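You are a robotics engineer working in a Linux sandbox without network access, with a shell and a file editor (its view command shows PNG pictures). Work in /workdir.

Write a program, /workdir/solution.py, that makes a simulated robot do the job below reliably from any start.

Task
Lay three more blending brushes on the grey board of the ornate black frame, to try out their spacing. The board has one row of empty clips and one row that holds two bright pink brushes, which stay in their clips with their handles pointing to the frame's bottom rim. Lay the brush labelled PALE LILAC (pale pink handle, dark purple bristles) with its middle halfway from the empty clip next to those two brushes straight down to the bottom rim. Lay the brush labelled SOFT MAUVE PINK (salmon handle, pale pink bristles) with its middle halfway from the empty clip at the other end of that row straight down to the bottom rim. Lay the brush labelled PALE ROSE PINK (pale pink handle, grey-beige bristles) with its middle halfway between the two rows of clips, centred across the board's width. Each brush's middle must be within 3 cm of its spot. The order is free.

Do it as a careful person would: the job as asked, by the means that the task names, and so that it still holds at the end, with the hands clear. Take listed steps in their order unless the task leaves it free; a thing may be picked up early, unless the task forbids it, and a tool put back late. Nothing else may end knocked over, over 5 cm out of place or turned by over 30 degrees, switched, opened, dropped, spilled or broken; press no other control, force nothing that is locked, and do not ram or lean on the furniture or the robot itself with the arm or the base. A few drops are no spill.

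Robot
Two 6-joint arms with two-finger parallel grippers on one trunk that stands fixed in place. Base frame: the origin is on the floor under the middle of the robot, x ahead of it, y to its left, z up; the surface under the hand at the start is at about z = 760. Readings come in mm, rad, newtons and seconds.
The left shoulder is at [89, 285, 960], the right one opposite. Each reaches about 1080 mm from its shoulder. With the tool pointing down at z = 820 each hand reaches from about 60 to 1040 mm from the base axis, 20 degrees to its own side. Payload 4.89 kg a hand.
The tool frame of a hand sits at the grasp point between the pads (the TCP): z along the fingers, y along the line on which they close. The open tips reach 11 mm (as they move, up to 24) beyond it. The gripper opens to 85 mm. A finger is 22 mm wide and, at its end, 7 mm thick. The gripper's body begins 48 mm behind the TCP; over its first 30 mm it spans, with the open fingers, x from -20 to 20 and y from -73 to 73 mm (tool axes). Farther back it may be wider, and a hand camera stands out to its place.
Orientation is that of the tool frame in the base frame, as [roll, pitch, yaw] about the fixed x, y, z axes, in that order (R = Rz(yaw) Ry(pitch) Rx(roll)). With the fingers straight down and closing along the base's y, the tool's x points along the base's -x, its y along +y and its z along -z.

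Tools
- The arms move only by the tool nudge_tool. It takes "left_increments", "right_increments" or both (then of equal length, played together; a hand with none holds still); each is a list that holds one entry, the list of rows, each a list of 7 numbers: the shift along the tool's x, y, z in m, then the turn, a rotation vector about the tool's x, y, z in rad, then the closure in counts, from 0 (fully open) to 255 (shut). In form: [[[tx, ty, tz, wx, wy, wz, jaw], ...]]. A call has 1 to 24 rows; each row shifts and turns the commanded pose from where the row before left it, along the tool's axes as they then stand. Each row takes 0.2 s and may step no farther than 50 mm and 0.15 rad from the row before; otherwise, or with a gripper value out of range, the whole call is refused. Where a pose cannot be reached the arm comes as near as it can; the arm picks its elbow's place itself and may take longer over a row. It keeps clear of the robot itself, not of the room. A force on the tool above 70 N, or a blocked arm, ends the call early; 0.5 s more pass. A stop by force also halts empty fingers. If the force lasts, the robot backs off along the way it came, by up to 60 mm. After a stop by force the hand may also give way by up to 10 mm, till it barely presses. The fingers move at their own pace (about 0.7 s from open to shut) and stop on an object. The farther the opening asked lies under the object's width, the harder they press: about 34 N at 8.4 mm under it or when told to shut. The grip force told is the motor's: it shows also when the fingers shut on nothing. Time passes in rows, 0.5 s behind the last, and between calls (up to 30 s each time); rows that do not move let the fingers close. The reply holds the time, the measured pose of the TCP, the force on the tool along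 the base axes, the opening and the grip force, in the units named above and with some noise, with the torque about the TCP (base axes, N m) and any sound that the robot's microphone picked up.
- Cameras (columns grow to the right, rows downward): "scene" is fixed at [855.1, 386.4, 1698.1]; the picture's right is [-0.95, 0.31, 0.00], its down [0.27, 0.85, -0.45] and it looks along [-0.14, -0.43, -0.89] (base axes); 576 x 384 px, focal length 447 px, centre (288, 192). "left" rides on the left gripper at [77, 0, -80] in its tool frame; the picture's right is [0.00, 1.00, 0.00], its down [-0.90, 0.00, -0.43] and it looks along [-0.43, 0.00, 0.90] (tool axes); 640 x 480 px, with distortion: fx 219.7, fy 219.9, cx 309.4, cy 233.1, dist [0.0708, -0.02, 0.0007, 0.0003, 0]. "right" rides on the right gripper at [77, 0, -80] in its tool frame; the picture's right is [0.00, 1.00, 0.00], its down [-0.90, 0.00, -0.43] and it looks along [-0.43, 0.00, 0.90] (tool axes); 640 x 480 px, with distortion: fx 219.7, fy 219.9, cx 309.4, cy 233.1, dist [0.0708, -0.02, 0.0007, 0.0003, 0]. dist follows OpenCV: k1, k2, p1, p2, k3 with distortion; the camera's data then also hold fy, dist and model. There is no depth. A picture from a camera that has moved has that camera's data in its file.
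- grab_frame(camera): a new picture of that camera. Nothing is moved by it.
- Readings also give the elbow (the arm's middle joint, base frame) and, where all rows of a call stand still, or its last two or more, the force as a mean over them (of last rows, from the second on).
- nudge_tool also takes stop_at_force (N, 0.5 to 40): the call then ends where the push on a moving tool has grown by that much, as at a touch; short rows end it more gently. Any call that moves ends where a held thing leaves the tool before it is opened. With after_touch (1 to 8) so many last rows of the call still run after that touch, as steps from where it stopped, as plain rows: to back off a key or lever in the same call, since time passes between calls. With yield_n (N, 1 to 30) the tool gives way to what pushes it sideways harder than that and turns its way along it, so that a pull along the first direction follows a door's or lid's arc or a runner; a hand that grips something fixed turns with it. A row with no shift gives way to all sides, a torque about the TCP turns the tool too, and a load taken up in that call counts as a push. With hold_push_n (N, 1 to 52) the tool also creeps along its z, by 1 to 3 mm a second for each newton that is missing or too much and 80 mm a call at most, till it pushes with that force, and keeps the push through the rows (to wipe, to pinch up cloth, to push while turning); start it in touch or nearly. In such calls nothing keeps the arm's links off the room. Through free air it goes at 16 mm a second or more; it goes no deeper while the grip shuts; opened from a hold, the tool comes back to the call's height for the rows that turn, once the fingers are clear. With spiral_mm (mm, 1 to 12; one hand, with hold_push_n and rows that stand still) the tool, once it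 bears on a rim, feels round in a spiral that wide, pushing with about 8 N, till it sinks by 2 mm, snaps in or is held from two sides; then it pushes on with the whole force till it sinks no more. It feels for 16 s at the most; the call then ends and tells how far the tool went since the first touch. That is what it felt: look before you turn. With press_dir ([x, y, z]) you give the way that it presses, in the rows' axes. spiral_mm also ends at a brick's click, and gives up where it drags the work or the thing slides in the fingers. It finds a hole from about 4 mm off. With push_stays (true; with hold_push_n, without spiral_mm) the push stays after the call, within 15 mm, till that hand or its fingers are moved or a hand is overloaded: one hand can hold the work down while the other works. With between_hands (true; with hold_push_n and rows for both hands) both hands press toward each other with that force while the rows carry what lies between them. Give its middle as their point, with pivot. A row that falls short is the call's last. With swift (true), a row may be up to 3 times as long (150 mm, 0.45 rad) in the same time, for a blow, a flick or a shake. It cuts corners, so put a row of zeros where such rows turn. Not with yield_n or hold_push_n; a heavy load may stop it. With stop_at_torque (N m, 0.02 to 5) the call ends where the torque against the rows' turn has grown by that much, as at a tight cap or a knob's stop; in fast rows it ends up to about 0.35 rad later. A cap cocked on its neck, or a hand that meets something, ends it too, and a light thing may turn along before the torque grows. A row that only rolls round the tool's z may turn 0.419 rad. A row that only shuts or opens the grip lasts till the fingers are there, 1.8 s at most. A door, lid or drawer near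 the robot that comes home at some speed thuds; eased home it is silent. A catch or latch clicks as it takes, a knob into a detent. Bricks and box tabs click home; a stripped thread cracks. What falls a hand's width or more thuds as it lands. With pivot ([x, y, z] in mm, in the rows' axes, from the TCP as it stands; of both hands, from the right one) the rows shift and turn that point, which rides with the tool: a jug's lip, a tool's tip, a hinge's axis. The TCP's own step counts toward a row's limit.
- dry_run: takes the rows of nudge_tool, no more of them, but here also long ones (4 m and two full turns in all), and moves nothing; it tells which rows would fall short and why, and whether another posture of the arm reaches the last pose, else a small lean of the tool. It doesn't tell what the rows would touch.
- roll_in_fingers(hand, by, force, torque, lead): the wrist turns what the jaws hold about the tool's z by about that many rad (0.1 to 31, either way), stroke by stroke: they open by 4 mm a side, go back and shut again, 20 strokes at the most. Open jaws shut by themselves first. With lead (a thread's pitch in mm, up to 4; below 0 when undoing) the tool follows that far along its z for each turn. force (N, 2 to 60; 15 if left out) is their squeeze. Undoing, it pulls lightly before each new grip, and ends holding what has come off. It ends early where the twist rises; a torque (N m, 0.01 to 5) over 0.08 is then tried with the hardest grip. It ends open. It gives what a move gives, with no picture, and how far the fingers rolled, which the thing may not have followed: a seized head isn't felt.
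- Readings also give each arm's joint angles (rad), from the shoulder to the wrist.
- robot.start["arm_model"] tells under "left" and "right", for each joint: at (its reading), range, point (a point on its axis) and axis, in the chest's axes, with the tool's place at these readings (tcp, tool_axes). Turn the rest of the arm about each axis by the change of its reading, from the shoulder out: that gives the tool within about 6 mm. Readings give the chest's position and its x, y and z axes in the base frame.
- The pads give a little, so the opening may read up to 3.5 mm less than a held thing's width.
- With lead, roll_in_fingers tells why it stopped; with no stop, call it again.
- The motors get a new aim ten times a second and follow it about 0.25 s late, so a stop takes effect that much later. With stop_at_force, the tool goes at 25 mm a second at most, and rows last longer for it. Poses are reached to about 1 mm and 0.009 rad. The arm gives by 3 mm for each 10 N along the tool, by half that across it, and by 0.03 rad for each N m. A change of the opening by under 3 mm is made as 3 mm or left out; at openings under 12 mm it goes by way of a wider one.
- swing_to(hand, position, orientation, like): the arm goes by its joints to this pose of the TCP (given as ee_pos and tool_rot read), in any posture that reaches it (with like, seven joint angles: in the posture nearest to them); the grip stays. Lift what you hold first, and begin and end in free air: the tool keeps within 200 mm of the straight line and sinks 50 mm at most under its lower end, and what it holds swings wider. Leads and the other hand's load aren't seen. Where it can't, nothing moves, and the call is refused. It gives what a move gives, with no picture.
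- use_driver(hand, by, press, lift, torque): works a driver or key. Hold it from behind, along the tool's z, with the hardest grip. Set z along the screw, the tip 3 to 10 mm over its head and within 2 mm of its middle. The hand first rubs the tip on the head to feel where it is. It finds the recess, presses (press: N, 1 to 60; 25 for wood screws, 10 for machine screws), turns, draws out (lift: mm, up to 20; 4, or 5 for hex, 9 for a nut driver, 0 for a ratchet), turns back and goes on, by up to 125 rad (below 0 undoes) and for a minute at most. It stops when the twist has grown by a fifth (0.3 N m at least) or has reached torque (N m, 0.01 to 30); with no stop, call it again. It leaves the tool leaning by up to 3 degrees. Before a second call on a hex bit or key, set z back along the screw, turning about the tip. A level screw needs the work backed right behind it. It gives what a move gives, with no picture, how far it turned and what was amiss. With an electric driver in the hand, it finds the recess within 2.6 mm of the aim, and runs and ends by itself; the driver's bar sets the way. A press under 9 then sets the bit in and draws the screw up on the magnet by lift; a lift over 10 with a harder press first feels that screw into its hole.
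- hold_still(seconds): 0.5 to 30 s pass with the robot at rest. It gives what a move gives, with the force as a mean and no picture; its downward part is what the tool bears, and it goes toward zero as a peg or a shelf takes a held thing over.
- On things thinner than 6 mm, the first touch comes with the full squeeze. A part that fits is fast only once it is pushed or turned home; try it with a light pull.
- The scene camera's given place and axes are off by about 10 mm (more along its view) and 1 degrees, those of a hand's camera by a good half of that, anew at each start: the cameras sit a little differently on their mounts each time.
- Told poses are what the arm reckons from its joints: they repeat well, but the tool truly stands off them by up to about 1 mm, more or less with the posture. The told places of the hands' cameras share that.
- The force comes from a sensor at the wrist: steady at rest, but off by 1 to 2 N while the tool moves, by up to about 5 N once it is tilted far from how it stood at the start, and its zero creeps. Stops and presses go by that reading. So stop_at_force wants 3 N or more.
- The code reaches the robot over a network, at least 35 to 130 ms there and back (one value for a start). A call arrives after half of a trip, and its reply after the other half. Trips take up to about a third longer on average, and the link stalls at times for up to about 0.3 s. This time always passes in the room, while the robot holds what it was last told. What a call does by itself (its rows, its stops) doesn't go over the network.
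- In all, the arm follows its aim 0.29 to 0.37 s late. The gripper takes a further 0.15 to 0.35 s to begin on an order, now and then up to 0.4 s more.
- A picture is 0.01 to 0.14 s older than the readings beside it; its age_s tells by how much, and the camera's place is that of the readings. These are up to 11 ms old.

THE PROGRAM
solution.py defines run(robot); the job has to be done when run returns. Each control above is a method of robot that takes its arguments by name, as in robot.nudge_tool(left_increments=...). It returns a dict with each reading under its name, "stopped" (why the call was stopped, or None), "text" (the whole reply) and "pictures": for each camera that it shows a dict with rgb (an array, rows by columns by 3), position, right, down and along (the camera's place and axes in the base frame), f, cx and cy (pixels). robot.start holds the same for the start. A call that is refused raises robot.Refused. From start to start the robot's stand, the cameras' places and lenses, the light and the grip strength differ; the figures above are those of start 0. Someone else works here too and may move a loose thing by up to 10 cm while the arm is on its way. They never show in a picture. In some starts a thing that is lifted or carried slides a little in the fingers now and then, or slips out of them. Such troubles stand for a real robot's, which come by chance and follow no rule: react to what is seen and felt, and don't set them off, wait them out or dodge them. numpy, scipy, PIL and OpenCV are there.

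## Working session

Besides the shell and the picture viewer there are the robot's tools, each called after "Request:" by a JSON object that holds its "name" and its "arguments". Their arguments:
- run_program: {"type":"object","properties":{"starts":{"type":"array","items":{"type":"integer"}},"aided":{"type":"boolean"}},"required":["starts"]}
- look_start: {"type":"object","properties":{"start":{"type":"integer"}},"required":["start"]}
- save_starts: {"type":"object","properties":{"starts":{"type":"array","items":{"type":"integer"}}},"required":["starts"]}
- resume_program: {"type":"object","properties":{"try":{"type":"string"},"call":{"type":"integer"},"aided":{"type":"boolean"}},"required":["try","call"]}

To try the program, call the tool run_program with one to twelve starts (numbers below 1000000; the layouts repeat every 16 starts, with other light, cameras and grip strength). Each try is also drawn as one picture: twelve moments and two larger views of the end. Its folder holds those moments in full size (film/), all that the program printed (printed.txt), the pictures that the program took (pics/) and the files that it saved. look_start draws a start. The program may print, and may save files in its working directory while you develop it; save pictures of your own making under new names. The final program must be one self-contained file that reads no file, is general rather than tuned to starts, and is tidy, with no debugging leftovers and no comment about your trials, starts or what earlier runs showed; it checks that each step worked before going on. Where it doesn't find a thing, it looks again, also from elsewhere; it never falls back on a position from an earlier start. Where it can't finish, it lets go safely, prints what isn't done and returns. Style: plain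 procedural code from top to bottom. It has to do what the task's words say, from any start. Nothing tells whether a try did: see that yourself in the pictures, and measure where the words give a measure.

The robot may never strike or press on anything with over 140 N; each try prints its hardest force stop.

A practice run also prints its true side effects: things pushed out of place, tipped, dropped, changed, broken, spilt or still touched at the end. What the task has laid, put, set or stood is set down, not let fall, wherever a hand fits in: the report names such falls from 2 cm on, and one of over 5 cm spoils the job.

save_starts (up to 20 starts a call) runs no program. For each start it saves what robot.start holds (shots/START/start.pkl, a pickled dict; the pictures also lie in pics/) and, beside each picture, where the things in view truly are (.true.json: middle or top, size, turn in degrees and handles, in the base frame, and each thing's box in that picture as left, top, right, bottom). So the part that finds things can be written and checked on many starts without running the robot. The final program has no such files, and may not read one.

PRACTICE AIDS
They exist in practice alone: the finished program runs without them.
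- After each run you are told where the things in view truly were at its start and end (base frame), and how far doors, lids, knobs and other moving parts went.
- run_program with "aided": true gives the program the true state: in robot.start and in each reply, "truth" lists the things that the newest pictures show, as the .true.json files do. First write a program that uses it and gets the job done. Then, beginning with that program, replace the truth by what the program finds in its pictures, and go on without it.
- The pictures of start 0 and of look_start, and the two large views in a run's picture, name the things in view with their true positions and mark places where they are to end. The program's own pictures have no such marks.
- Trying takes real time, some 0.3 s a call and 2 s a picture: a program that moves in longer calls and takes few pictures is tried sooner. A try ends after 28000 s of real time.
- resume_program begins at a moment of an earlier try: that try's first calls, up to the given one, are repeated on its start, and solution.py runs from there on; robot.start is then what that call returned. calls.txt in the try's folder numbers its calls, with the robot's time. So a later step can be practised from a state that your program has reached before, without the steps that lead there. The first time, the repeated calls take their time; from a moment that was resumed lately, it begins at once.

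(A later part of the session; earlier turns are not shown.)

```bash
cd /workdir && wc -l dev/*.py && cat dev/p1.py
```

```text
    67 dev/aided1.py
    82 dev/aided2.py
    28 dev/base.py
    49 dev/dbg.py
     5 dev/gl.py
    20 dev/ld.py
    10 dev/m1.py
     5 dev/m2.py
     8 dev/m3.py
     6 dev/m4.py
    13 dev/m5.py
     6 dev/mont.py
   519 dev/p1.py
   493 dev/p1_v1.py
   602 dev/p2.py
   564 dev/p2_v1.py
     5 dev/q.py
    19 dev/sab.py
    20 dev/sh.py
  1121 dev/sol.py
    25 dev/t1.py
    47 dev/t2.py
     8 dev/t3.py
    21 dev/t4.py
    26 dev/t5.py
    53 dev/vis.py
  3822 total
"""Lay three labelled blending brushes on the grey board of the ornate frame.

Lengths are in mm and angles in rad. A brush's pose is [x, y, z, yaw, pitch, roll]:
the middle of its axis, the way from its handle to its head, and how far it has
rolled from lying bristles up. Places on the board are (u, v): u up from the
bottom rim, v to the left of the centre line.
"""
import itertools

import cv2
import numpy as np
from scipy import ndimage
from scipy.optimize import least_squares
from scipy.spatial.transform import Rotation

TABLE_Z = 760.0

# A blending brush: half width and half thickness at stations along its axis.
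STATIONS = [-74.5, -73, -70, -62, -52, -42, -32, -22, -12, 0, 12, 24, 37, 40, 46, 56, 66, 72, 74.5]
HALF_WIDTH = [0.5, 3.4, 5.9, 8.2, 9.9, 10.4, 10.1, 9.1, 7.2, 4.8, 3.7, 3.2, 3.2, 6.3, 10.3, 12.2, 10.3, 6.3, 0.5]
HALF_THICK = [0.5, 2.0, 3.2, 4.5, 5.3, 5.6, 5.4, 4.9, 4.2, 3.4, 2.9, 2.7, 2.7, 3.0, 3.0, 3.0, 3.0, 3.0, 0.5]
HALF_LENGTH = 74.5
HEAD_START, HEAD_MIDDLE, HEAD_TOP = 37.0, 56.0, 18.0
AXIS_HEIGHT, LABEL_HEIGHT = 5.5, 10.5
ROLLS = np.radians([0, 47, -47, 90])

# How far a fit may change a brush's pose: along, across, up, yaw and pitch.
LEEWAY_FREE = np.array([8, 3, 10, 0.045, 0.17])
LEEWAY_LEVEL = np.array([8, 3, 0.1, 0.045, 0.002])
LEEWAY_HELD = np.array([8, 0.4, 0.3, 0.008, 0.02])

# Colours as tints (see tints()): the handle's red and blue, the bristles' red, blue and lightness.
LILAC, MAUVE, ROSE = "PALE LILAC", "SOFT MAUVE PINK", "PALE ROSE PINK"
COLOURS = {
    ROSE: (0.065, -0.005, 0.035, -0.025, 0.78),
    MAUVE: (0.14, -0.03, 0.09, 0.01, 0.75),
    LILAC: (0.10, 0.10, 0.20, 0.15, 0.31),
}
COLOUR_SPREAD = np.array([0.025, 0.025, 0.05, 0.045, 0.25])

# The frame and its clips (half sizes along u and v).
BOARD_HEIGHT, FRAME_HEIGHT, FRAME_WIDTH = 9.0, 18.0, 70.0
CLIP_PLATE, CLIP_TONGUE, CLIP_HEIGHT = (12.0, 8.0), (4.0, 10.0), 12.0

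# The gripper and how it is moved.
SIDE = {"left": 1, "right": -1}
WIDE_OPEN, TIP_REACH, FINGER_HALF_WIDTH, FINGER_THICK = 85.0, 24.0, 11.0, 7.0
TOUCH_FORCE = 4.0
CARRY_Z = TABLE_Z + 42
TILTS, LEAN = np.radians([0, 10, 18, 25]), np.radians(28)
PLAN_RADIUS = 19.5


# ------------------------------------------------------------------ pictures

def heading(yaw, pitch=0.0, roll=0.0):
    """Columns: forward, left and up of something turned by yaw, nose up by pitch, left side up by roll."""
    (cy, cp, cr), (sy, sp, sr) = np.cos([yaw, pitch, roll]), np.sin([yaw, pitch, roll])
    unrolled = np.array([[cy * cp, -sy, -cy * sp], [sy * cp, cy, -sy * sp], [sp, 0, cp]])
    return unrolled @ [[1, 0, 0], [0, cr, -sr], [0, sr, cr]]


def wrap(angle):
    return (angle + np.pi) % (2 * np.pi) - np.pi


def tints(rgb):
    """Red over green, blue over green and lightness, with the colour cast taken out."""
    img = cv2.GaussianBlur(np.asarray(rgb, np.float32), (0, 0), 0.6)
    px = img[::3, ::3].reshape(-1, 3)
    level = max(np.percentile(px[:, 1], 85), 10.0)
    plain = px[(px[:, 1] > 0.5 * level) & (px.max(1) < 250) & (np.ptp(px, axis=1) < 0.25 * px[:, 1])]
    if len(plain) > 100:
        img = img / np.median(plain / plain[:, 1:2], axis=0)
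    r, g, b = np.moveaxis(img / level, 2, 0)
    return np.dstack([(r - g) / (r + g + 0.15), (b - g) / (b + g + 0.15), (r + g + b) / 3]).astype(np.float32)


def make_view(picture, tool=None):
    """A picture with its camera; tool is (place, axes, opening) of the gripper it rides on."""
    u, _, vt = np.linalg.svd(np.array([picture["right"], picture["down"], picture["along"]], float).T)
    lens = np.array([[picture["f"], 0, picture["cx"] - 0.5],
                     [0, picture.get("fy", picture["f"]), picture["cy"] - 0.5], [0, 0, 1.0]])
    return {"tints": tints(picture["rgb"]), "place": np.array(picture["position"], float), "axes": u @ vt,
            "lens": lens, "dist": np.array(picture.get("dist", np.zeros(5)), float), "tool": tool}


def remount(view, error):
    """The view with its camera shifted and turned by the error of its mount."""
    return dict(view, place=view["place"] + view["axes"] @ error[:3],
                axes=view["axes"] @ Rotation.from_rotvec(error[3:]).as_matrix())


def project(view, points):
    q = (points - view["place"]) @ view["axes"]
    x, y = (np.clip(q[..., i] / np.maximum(q[..., 2], 1.0), -3, 3) for i in (0, 1))
    k1, k2, p1, p2, k3 = view["dist"]
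    r2 = x * x + y * y
    radial = 1 + r2 * (k1 + r2 * (k2 + r2 * k3))
    bent = np.stack([x * radial + 2 * p1 * x * y + p2 * (r2 + 2 * x * x),
                     y * radial + 2 * p2 * x * y + p1 * (r2 + 2 * y * y)], -1)
    pixels = bent * np.diag(view["lens"])[:2] + view["lens"][:2, 2]
    pixels[r2 > 3.2] = -9
    return pixels


def rays(view, pixels):
    flat = cv2.undistortPoints(pixels.reshape(-1, 1, 2), view["lens"], view["dist"]).reshape(-1, 2)
    return np.c_[flat, np.ones(len(flat))] @ view["axes"].T


def behind_gripper(view, points):
    """Which points the hand's own fingers and body hide from its camera."""
    place, axes, opening = view["tool"]
    eye = (view["place"] - place) @ axes
    way = (points - view["place"]) @ axes
    tip = np.interp(opening, [25, 60, 85], [24, 20, 11])
    hidden = np.zeros(points.shape[:-1], bool)
    for face in (13.0, -13.0):
        share = (face - eye[0]) / np.minimum(way[..., 0], -1e-3)
        y, z = np.abs(eye[1] + share * way[..., 1]), eye[2] + share * way[..., 2]
        inner = np.interp(z, [-45, -30, -15], [-1, opening / 2 - 14, opening / 2 - 4])
        outer = opening / 2 + np.interp(z, [-50, -15, tip], [70, 28, 12])
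        hidden |= (share < 1) & (z < tip + 5) & (y > inner) & (y < outer)
    return hidden


def sample(view, points):
    """The tints at a two-dimensional array of points, and which of them are in sight."""
    pixels = project(view, points).astype(np.float32)
    seen = ((pixels > 2) & (pixels < np.array(view["tints"].shape[1::-1]) - 3)).all(-1)
    if view["tool"] is not None:
        seen &= ~behind_gripper(view, points)
    return cv2.remap(view["tints"], pixels, None, cv2.INTER_LINEAR), seen


def grid(origin, yaw, along, across):
    """A level grid of points around origin."""
    axes = heading(yaw)
    return np.asarray(origin, float) + along[:, None, None] * axes[:, 0] + across[None, :, None] * axes[:, 1]


def mount_error(views, board):
    """How a hand camera truly sits, from features seen in several views; None if too few agree."""
    centre = np.r_[np.mean([view["place"][:2] for view in views], axis=0), TABLE_Z + LABEL_HEIGHT]
    points = grid(centre, 0.0, np.arange(-200, 280, 0.7), np.arange(-320, 320, 0.7))
    sift = cv2.SIFT_create(3000, contrastThreshold=0.015)
    features = []
    for view in views:
        top, seen = sample(view, points)
        grey = (np.sqrt(np.clip(top[..., 2] / 1.2, 0, 1)) * 255).astype(np.uint8)
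        keys, marks = sift.detectAndCompute(grey, cv2.erode(seen.astype(np.uint8), np.ones((15, 15))))
        at = np.array([[k.pt[1] * 0.7, k.pt[0] * 0.7, 0] for k in keys]).reshape(-1, 3) + points[0, 0]
        features.append((at, project(view, at), marks))
    pairs = []
    for i, j in itertools.combinations([k for k, f in enumerate(features) if len(f[0]) > 10], 2):
        (at_i, px_i, marks_i), (at_j, px_j, marks_j) = features[i], features[j]
        near = (np.abs(at_i[:, None, 0] - at_j[:, 0]) < 25) & (np.abs(at_i[:, None, 1] - at_j[:, 1]) < 25)
        found = cv2.BFMatcher().knnMatch(marks_i, marks_j, k=2, mask=near.astype(np.uint8))
        good = np.array([(m[0].queryIdx, m[0].trainIdx) for m in found
                         if len(m) == 2 and m[0].distance < min(0.7 * m[1].distance, 260)])
        if len(good) > 5:
            pairs.append((i, j, px_i[good[:, 0]], px_j[good[:, 1]]))
    if len(pairs) < 3:
        return None

    def crossings(error):
        fixed = [remount(view, error) for view in views]
        gaps, places = [], []
        for i, j, px_i, px_j in pairs:
            ray_i, ray_j, base = rays(fixed[i], px_i), rays(fixed[j], px_j), fixed[j]["place"] - fixed[i]["place"]
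            normal = np.cross(ray_i, ray_j)
            square = (normal ** 2).sum(1)
            gaps.append(normal @ base / np.sqrt(square))
            places.append(fixed[i]["place"] + ray_i * ((np.cross(base, ray_j) * normal).sum(1) / square)[:, None])
        return np.concatenate(gaps), np.concatenate(places)

    # Features beside the frame are mostly letters on the brushes, which fix the height.
    lettering = beyond_board(board, crossings(np.zeros(6))[1]) > FRAME_WIDTH

    def misses(error):
        gaps, places = crossings(error)
        return np.r_[gaps, 0.4 * (places[lettering, 2] - TABLE_Z - LABEL_HEIGHT)]

    error = robust_fit(misses, np.zeros(6), np.zeros(6), np.array([5, 5, 10, 0.01, 0.01, 0.01]), (6.0, 2.0, 0.7))
    return error if (np.abs(crossings(error)[0]) < 0.8).sum() > 80 else None


def robust_fit(misses, first, prior, spread, scales):
    """Least squares that shrugs off misses far over the scale and stays near the prior."""
    def cost(x, scale):
        miss = misses(x) / scale
        return np.r_[np.sign(miss) * np.sqrt(np.log1p(miss ** 2)), (x - prior) / spread]

    x = np.array(first, float)
    for scale in scales:
        x = least_squares(cost, x, x_scale=spread, args=(scale,), max_nfev=25).x
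    return x


def steepest_fall(profiles, offsets, reach):
    """Where each profile falls most over twice `reach` samples, and by how much."""
    smooth = ndimage.gaussian_filter1d(profiles, reach / 2, axis=1, mode="nearest")
    fall = smooth[:, :-2 * reach] - smooth[:, 2 * reach:]
    inner = offsets[reach:-reach]
    best = np.argmax(fall * (1 - 0.3 * (inner / inner[-1]) ** 2), axis=1)
    return inner[best], fall[np.arange(len(best)), best]


# ----------------------------------------------------------------- the board

def on_board(board, u, v, height=0.0):
    return board["origin"] + heading(board["yaw"]) @ [u, v, height]


def to_board(board, points):
    return (points - board["origin"]) @ heading(board["yaw"])


def beyond_board(board, points):
    """How far points lie outside the board's outline (below 0: inside it)."""
    local = to_board(board, points)
    return np.maximum(np.abs(local[..., 0] - board["length"] / 2) - board["length"] / 2,
                      np.abs(local[..., 1]) - board["width"] / 2)


def extent(values):
    """The range over which values lie at least half as densely as they mostly do."""
    counts, edges = np.histogram(values, np.arange(values.min() - 7, values.max() + 9, 2.0))
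    dense = np.flatnonzero(ndimage.uniform_filter1d(counts, 3) > np.median(counts) / 2)
    return edges[dense[0]], edges[dense[-1] + 1]


def find_board(views):
    """The light rectangle inside a black rim; its bottom is the end with the bright pink handles."""
    points = grid([0, 0, TABLE_Z + BOARD_HEIGHT], 0.0, np.arange(400, 1350, 2.0), np.arange(-600, 600, 2.0))
    total, count = np.zeros(points.shape), np.zeros(points.shape[:2])
    for view in views:
        top, seen = sample(view, points)
        total += top * seen[..., None]
        count += seen
    top = total / np.maximum(count, 1)[..., None]
    pink = (top[..., 0] > 0.22) & (top[..., 1] > 0.02)
    light = ((top[..., 2] > 0.33) | pink).astype(np.uint8)
    black = (count > 0) & (light == 0)
    patches, n = ndimage.label(cv2.morphologyEx(light, cv2.MORPH_OPEN,
                                                cv2.getStructuringElement(cv2.MORPH_ELLIPSE, (15, 15))))
    best, best_share = None, 0.75
    for k in range(1, n + 1):
        if not 7000 < (patches == k).sum() < 35000:
            continue
        patch = ndimage.binary_fill_holes(ndimage.binary_dilation(patches == k, iterations=3, mask=light > 0))
        handles = pink & ndimage.binary_dilation(patch, iterations=5)
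        if handles.sum() < 100:
            continue
        soft = ndimage.gaussian_filter(patch.astype(float), 3)
        slope = (np.gradient(soft, axis=0) + 1j * np.gradient(soft, axis=1))[ndimage.minimum_filter(count, 15) > 0]
        square = np.angle((np.abs(slope) * np.exp(4j * np.angle(slope))).sum()) / 4
        yaws = wrap(square + np.arange(4) * np.pi / 2)
        sizes = [extent(points[patch] @ heading(yaw)[:, 0]) for yaw in yaws]
        turn = int(np.ptp(sizes[1]) > np.ptp(sizes[0]))
        if points[handles].mean(0) @ heading(yaws[turn])[:, 0] > np.mean(sizes[turn]):
            turn += 2
        along, across = sizes[turn], sizes[(turn + 1) % 4]
        board = {"origin": heading(yaws[turn]) @ [along[0], np.mean(across), TABLE_Z + BOARD_HEIGHT],
                 "yaw": yaws[turn], "length": np.ptp(along), "width": np.ptp(across)}
        rim = (np.abs(beyond_board(board, points) - 9) < 6) & (count > 0)
        if rim.sum() > 500 and black[rim].mean() > best_share:
            best, best_share = board, black[rim].mean()
    return best


def fit_board(views, board, resize):
    """Snap the board's outline to the rim's inner edge; also tells what share of the edge agreed."""
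    along = np.linspace(0.03, 0.97, 40)
    ones = np.ones_like(along)
    u = np.r_[0 * ones, ones, along, along]
    v = np.r_[along, along, 0 * ones, ones] - 0.5
    outward = np.repeat([[-1.0, 0, 0], [1, 0, 0], [0, -1, 0], [0, 1, 0]], len(along), axis=0)

    def outline(x):
        return x[:3] + np.c_[u * x[4], v * x[5], 0 * u] @ heading(x[3]).T

    x = prior = np.r_[board["origin"], board["yaw"], board["length"], board["width"]]
    spread = np.array([30, 30, 1e-3, 0.1, 60, 60] if resize else [3, 3, 1e-3, 0.01, 1e-3, 1e-3])
    share = 0.0
    for span in (14.0, 5.0) if resize else (6.0,):
        offsets = np.linspace(-span, span, 57)
        edge, normal = outline(x), outward @ heading(x[3]).T
        index, goal, in_sight = [], [], 0
        for view in views:
            top, seen = sample(view, edge[:, None] + offsets[:, None] * normal[:, None])
            usable = seen.all(1) & (top[..., 0].max(1) < 0.07)
            shift, fall = steepest_fall(top[..., 2], offsets, 6)
            keep = np.flatnonzero(usable & (fall > 0.1) & (top[:, -8:, 2].min(1) < 0.3))
            index.extend(keep)
            goal.extend(edge[keep] + shift[keep, None] * normal[keep])
            in_sight += usable.sum()
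        if len(index) < 12:
            return board, 0.0

        def misses(x):
            return ((outline(x)[index] - goal) * normal[index]).sum(1)

        x = robust_fit(misses, x, prior, spread, (span / 3, 1.0))
        share = (np.abs(misses(x)) < 2.5).sum() / in_sight
    return dict(board, origin=x[:3], yaw=x[3], length=x[4], width=x[5]), share


def find_clips(views, board, brushes):
    """The (u, v) of the clips that no brush covers, by the outline of their plates."""
    step = 0.5
    us, vs = np.arange(5, board["length"] - 5, step), np.arange(5, board["width"] - 5, step) - board["width"] / 2
    points = grid(on_board(board, 0, 0, 0.7), board["yaw"], us, vs)
    edges, weight = np.zeros((2,) + points.shape[:2]), np.zeros(points.shape[:2])
    for view in views:
        top, seen = sample(view, points)
        way = view["place"] - points
        worth = ndimage.minimum_filter(seen, 9) * way[..., 2] / np.linalg.norm(way, axis=-1) ** 2
        shade = np.log(top[..., 2] + 0.05)
        edges[0] += worth * np.minimum(np.abs(ndimage.gaussian_filter(shade, (1.2, 3), (1, 0))) / 0.03, 1)
        edges[1] += worth * np.minimum(np.abs(ndimage.gaussian_filter(shade, (3, 1.2), (0, 1))) / 0.03, 1)
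        weight += worth
    edges /= np.maximum(weight, 1e-9)
    nu, nv = (round(half / step) for half in CLIP_PLATE)
    ends = ndimage.uniform_filter1d(edges[0], 2 * nv + 1, axis=1)
    sides = ndimage.uniform_filter1d(edges[1], 2 * nu + 1, axis=0)
    score = np.zeros(weight.shape)
    score[nu:-nu, nv:-nv] = np.abs(ends[:-2 * nu, nv:-nv] * ends[2 * nu:, nv:-nv]
                                   * sides[nu:-nu, :-2 * nv] * sides[nu:-nu, 2 * nv:]) ** 0.25
    for pose in brushes:
        score[brush_distance(pose, points) < 18] = 0
    clips = []
    while score.max() > 0.25:
        i, j = np.unravel_index(np.argmax(score), score.shape)
        clips.append((us[i], vs[j]))
        score[np.ix_(np.abs(us - us[i]) < 40, np.abs(vs - vs[j]) < 26)] = 0
    return np.array(clips).reshape(-1, 2)


# --------------------------------------------------------------- the brushes

def half_width(s):
    return np.interp(s, STATIONS, HALF_WIDTH)


def half_thick(s):
    return np.interp(s, STATIONS, HALF_THICK)


def brush_distance(pose, points):
    """About how far points lie outside a brush's outline, seen from above."""
    local = (points[..., :2] - pose[:2]) @ heading(pose[3])[:2, :2]
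    side, end = np.abs(local[..., 1]) - half_width(local[..., 0]), np.abs(local[..., 0]) - HALF_LENGTH
    return np.where(end > 0, np.hypot(end, np.maximum(side, 0)), side)


def rough_brushes(view, centre, radius):
    """Level poses at which the picture shows the shape of a pink, red or purple handle."""
    step = 1.5
    steps = np.arange(-radius - 80, radius + 80, step)
    points = grid(centre, 0.0, steps, steps)
    top, seen = sample(view, points)
    red = top[..., 0] * np.clip((top[..., 2] + top[..., 0] - 0.3) / 0.15, 0, 1) * seen
    nearby = np.clip(ndimage.maximum_filter(red, 7), 0.055, 0.16)
    pinkish = np.clip((red / nearby - 0.3) / 0.4, 0, 1).astype(np.float32)
    dark = (np.clip((0.6 - top[..., 2]) / 0.2, 0, 1) * (1 - pinkish) * seen).astype(np.float32)
    patch = np.stack(np.meshgrid(*[np.arange(-48, 49) * step] * 2, indexing="ij"), -1)
    yaws = np.radians(np.arange(-180, 180, 4))
    scores = []
    for yaw in yaws:
        s, t = np.moveaxis(patch @ heading(yaw)[:2, :2], 2, 0)
        outside = np.abs(t) - half_width(s)
        neck, beside, grip, label = (np.float32(zone / zone.sum()) for zone in (
            (s > -8) & (s < 34) & (outside < -0.5),
            (s > -8) & (s < 32) & (outside > 1.5) & (outside < 5.5),
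            (s > -66) & (s < -12) & (outside < -0.3) & (np.abs(t) > 4.5),
            (s > -68) & (s < -18) & (np.abs(t) < 3)))
        scores.append(np.maximum(cv2.filter2D(pinkish, -1, neck - beside), 0)
                      * np.sqrt(np.abs(cv2.filter2D(pinkish, -1, grip))) * (0.6 + 0.4 * cv2.filter2D(dark, -1, label)))
    score, which = np.max(scores, axis=0), np.argmax(scores, axis=0)
    score[np.abs(points[..., :2] - centre[:2]).max(-1) > radius] = 0
    poses = []
    while score.max() > 0.15 and len(poses) < 24:
        at = np.unravel_index(np.argmax(score), score.shape)
        poses.append(np.r_[points[at], yaws[which[at]], 0, 0])
        score[brush_distance(poses[-1], points) < 3] = 0
    return poses


def tints_on_brush(views, pose, along, across, height):
    """What the views show on a patch of the brush at this pose; NaN if it is out of sight."""
    patch = pose[:3] + grid([0, 0, height], 0.0, along, across) @ heading(*pose[3:]).T
    values = np.concatenate([top[seen] for top, seen in (sample(view, patch) for view in views)])
    return values if len(values) > 8 else np.full((1, 3), np.nan)


def brush_colours(views, pose):
    """The colours of the brush at this pose, laid out as in COLOURS."""
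    neck = tints_on_brush(views, pose, np.linspace(-6, 26, 17), np.linspace(-1.2, 1.2, 3), 1.5 * np.cos(pose[5]))
    head = tints_on_brush(views, pose, HEAD_MIDDLE + np.linspace(-7, 9, 7), np.linspace(-4.5, 4.5, 5), HEAD_TOP - 3)
    return np.r_[np.median(neck, axis=0)[:2], np.median(head, axis=0)]


def right_way_round(views, pose):
    """A handle's outline is the same from both faces: its dark label, or else its bristles, tell them apart."""
    turned = np.r_[pose[:5], wrap(pose[5] + np.pi)]
    if np.cos(pose[5]) > 0.3:
        label = tints_on_brush(views, pose, np.linspace(-58, -24, 30), np.linspace(-3, 3, 5), LABEL_HEIGHT - AXIS_HEIGHT)
        face_up = (label[:, 0] < brush_colours(views, pose)[0] / 2).mean() > 0.3
    else:
        face_up = (brush_colours(views, pose) - brush_colours(views, turned)) @ [0, 0, 10, 0, 1] > 0
    return pose if face_up else turned


def unlike(colours, others):
    """How far two sets of colours are apart; below 2 they count as the same."""
    n = min(len(colours), len(others))
    return np.linalg.norm(np.nan_to_num(np.subtract(colours[:n], others[:n]) / COLOUR_SPREAD[:n], nan=9))


def silhouette(pose, eye):
    """Points on the outline of handle and neck as seen from eye, and their outward normals."""
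    axes = heading(*pose[3:])
    eye = (eye - pose[:3]) @ axes
    s = np.tile(np.arange(-68.0, 34, 3), 2)
    side = np.repeat([1.0, -1.0], len(s) // 2)
    ny, nz = side * eye[2] / np.hypot(*eye[1:]), -side * eye[1] / np.hypot(*eye[1:])
    a, b = half_width(s), half_thick(s)
    size = np.hypot(a * ny, b * nz)
    points, normals = np.c_[s, a * a * ny / size, b * b * nz / size], np.c_[0 * s, ny, nz]
    tip_centre, tip_size = np.array([4 - HALF_LENGTH, 0, 0]), np.array([4.5, 5.2, 3.0])
    sight = (eye - tip_centre) / np.linalg.norm(eye - tip_centre)
    tip_normals = np.array([[-1.0, t, 0] for t in np.linspace(-0.4, 0.4, 9)])
    tip_normals -= np.outer(tip_normals @ sight, sight)
    tip_normals /= np.linalg.norm(tip_normals, axis=1, keepdims=True)
    tips = tip_centre + tip_size ** 2 * tip_normals / np.linalg.norm(tip_size * tip_normals, axis=1, keepdims=True)
    return pose[:3] + np.r_[points, tips] @ axes.T, np.r_[normals, tip_normals] @ axes.T


def handle_likeness(view, points, handle):
    """How much the picture has the handle's tint at these points (0 to 1), and which are in sight."""
    top, seen = sample(view, points)
    strength = top[..., :2] @ handle / max(handle @ handle, 1e-4)
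    lit = np.clip((top[..., 2] + top[..., 0] - 0.15) / 0.3, 0, 1)
    return np.interp(strength, [0.2, 1.2, 1.8, 2.8], [0, 1, 1, 0]) * lit, seen


def shifted(pose, change):
    """The pose changed along, across and above its axis, in yaw and in pitch."""
    return pose + np.r_[heading(pose[3], pose[4]) @ change[:3], change[3:], 0]


def shift_onto_brush(view, pose, handle, leeway):
    """The change of the pose with which its outline best encloses the handle's tint in this view."""
    edge, normal = silhouette(pose, view["place"])
    axes = heading(pose[3], pose[4])
    s = (edge - pose[:3]) @ axes[:, 0]
    tries = leeway * list(itertools.product(np.linspace(-2.5, 2.5, 21), np.linspace(-2, 2, 9), [0],
                                            np.linspace(-2, 2, 7), [0]))
    moved = edge + tries[:, None, :1] * axes[:, 0] + (tries[:, 1:2] + tries[:, 3:4] * s)[..., None] * axes[:, 1]
    inside, seen = handle_likeness(view, moved - 1.3 * normal, handle)
    outside, _ = handle_likeness(view, moved + 1.5 * normal, handle)
    return tries[np.argmax(((inside - outside) * seen).sum(1))]


def fit_brush(views, pose, handle, leeway):
    """Snap a pose to the handle's edges; also tells the share of the outline that agrees, in the worst view."""
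    handle = np.asarray(handle[:2], float)
    change = np.mean([shift_onto_brush(view, pose, handle, leeway) for view in views], axis=0)
    share = 0.0
    for span in (5.0, 3.0, 2.4):
        offsets = np.arange(-span, span + 0.1, 0.2)
        edges, in_sight = [], []
        for view in views:
            edge, normal = silhouette(shifted(pose, change), view["place"])
            alike, seen = handle_likeness(view, edge[:, None] + offsets[:, None] * normal[:, None], handle)
            shift, fall = steepest_fall(alike, offsets, 5)
            keep = seen.all(1) & (fall > 0.15)
            if keep.sum() < 8:
                return pose, 0.0
            edges.append((view["place"], keep, (edge + shift[:, None] * normal)[keep], normal[keep]))
            in_sight.append(max(seen.all(1).sum(), 30))

        def misses(x):
            return [((silhouette(shifted(pose, x), eye)[0][keep] - goal) * normal).sum(1)
                    for eye, keep, goal, normal in edges]

        change = robust_fit(lambda x: np.concatenate(misses(x)), change, np.zeros(5), leeway, (span / 3,))
        share = min((np.abs(miss) < 1).sum() / count for miss, count in zip(misses(change), in_sight))
    return shifted(pose, change), share


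def find_brushes(views, centre, radius, loose=None):
    """Pose and colours of the brushes around centre that all the views agree on, the clearest first.

    They are taken to lie bristles up, except those with a handle of the colours `loose`."""
    leeway = LEEWAY_FREE if len(views) > 1 else LEEWAY_LEVEL
    found = []
    for rough in rough_brushes(views[0], centre, radius):
        handle = brush_colours(views[:1], rough)[:2]
        may_roll = loose is not None and unlike(handle, loose) < 1.5
        for roll in ROLLS if may_roll else ROLLS[:int(handle[0] > 0.03)]:
            pose, share = fit_brush(views, np.r_[rough[:5], roll], handle, leeway)
            if share > 0.45:
                found.append((share + 0.08 * (roll == 0), right_way_round(views, pose) if may_roll else pose))
    brushes = []
    for _, pose in sorted(found, key=lambda item: -item[0]):
        axis = pose[:3] + np.outer(np.linspace(-60, 30, 10), heading(pose[3])[:, 0])
        if all((brush_distance(brush["pose"], axis) < 0).mean() < 0.5 for brush in brushes):
            brushes.append({"pose": pose, "colours": brush_colours(views, pose)})
    return brushes


def named(brushes, name):
    """The brush that has the colours of this name, or None."""
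    fitting = [brush for brush in brushes if unlike(brush["colours"], COLOURS[name]) < 2
               and name == min(COLOURS, key=lambda other: unlike(brush["colours"], COLOURS[other]))]
    return fitting[0] if fitting else None
```

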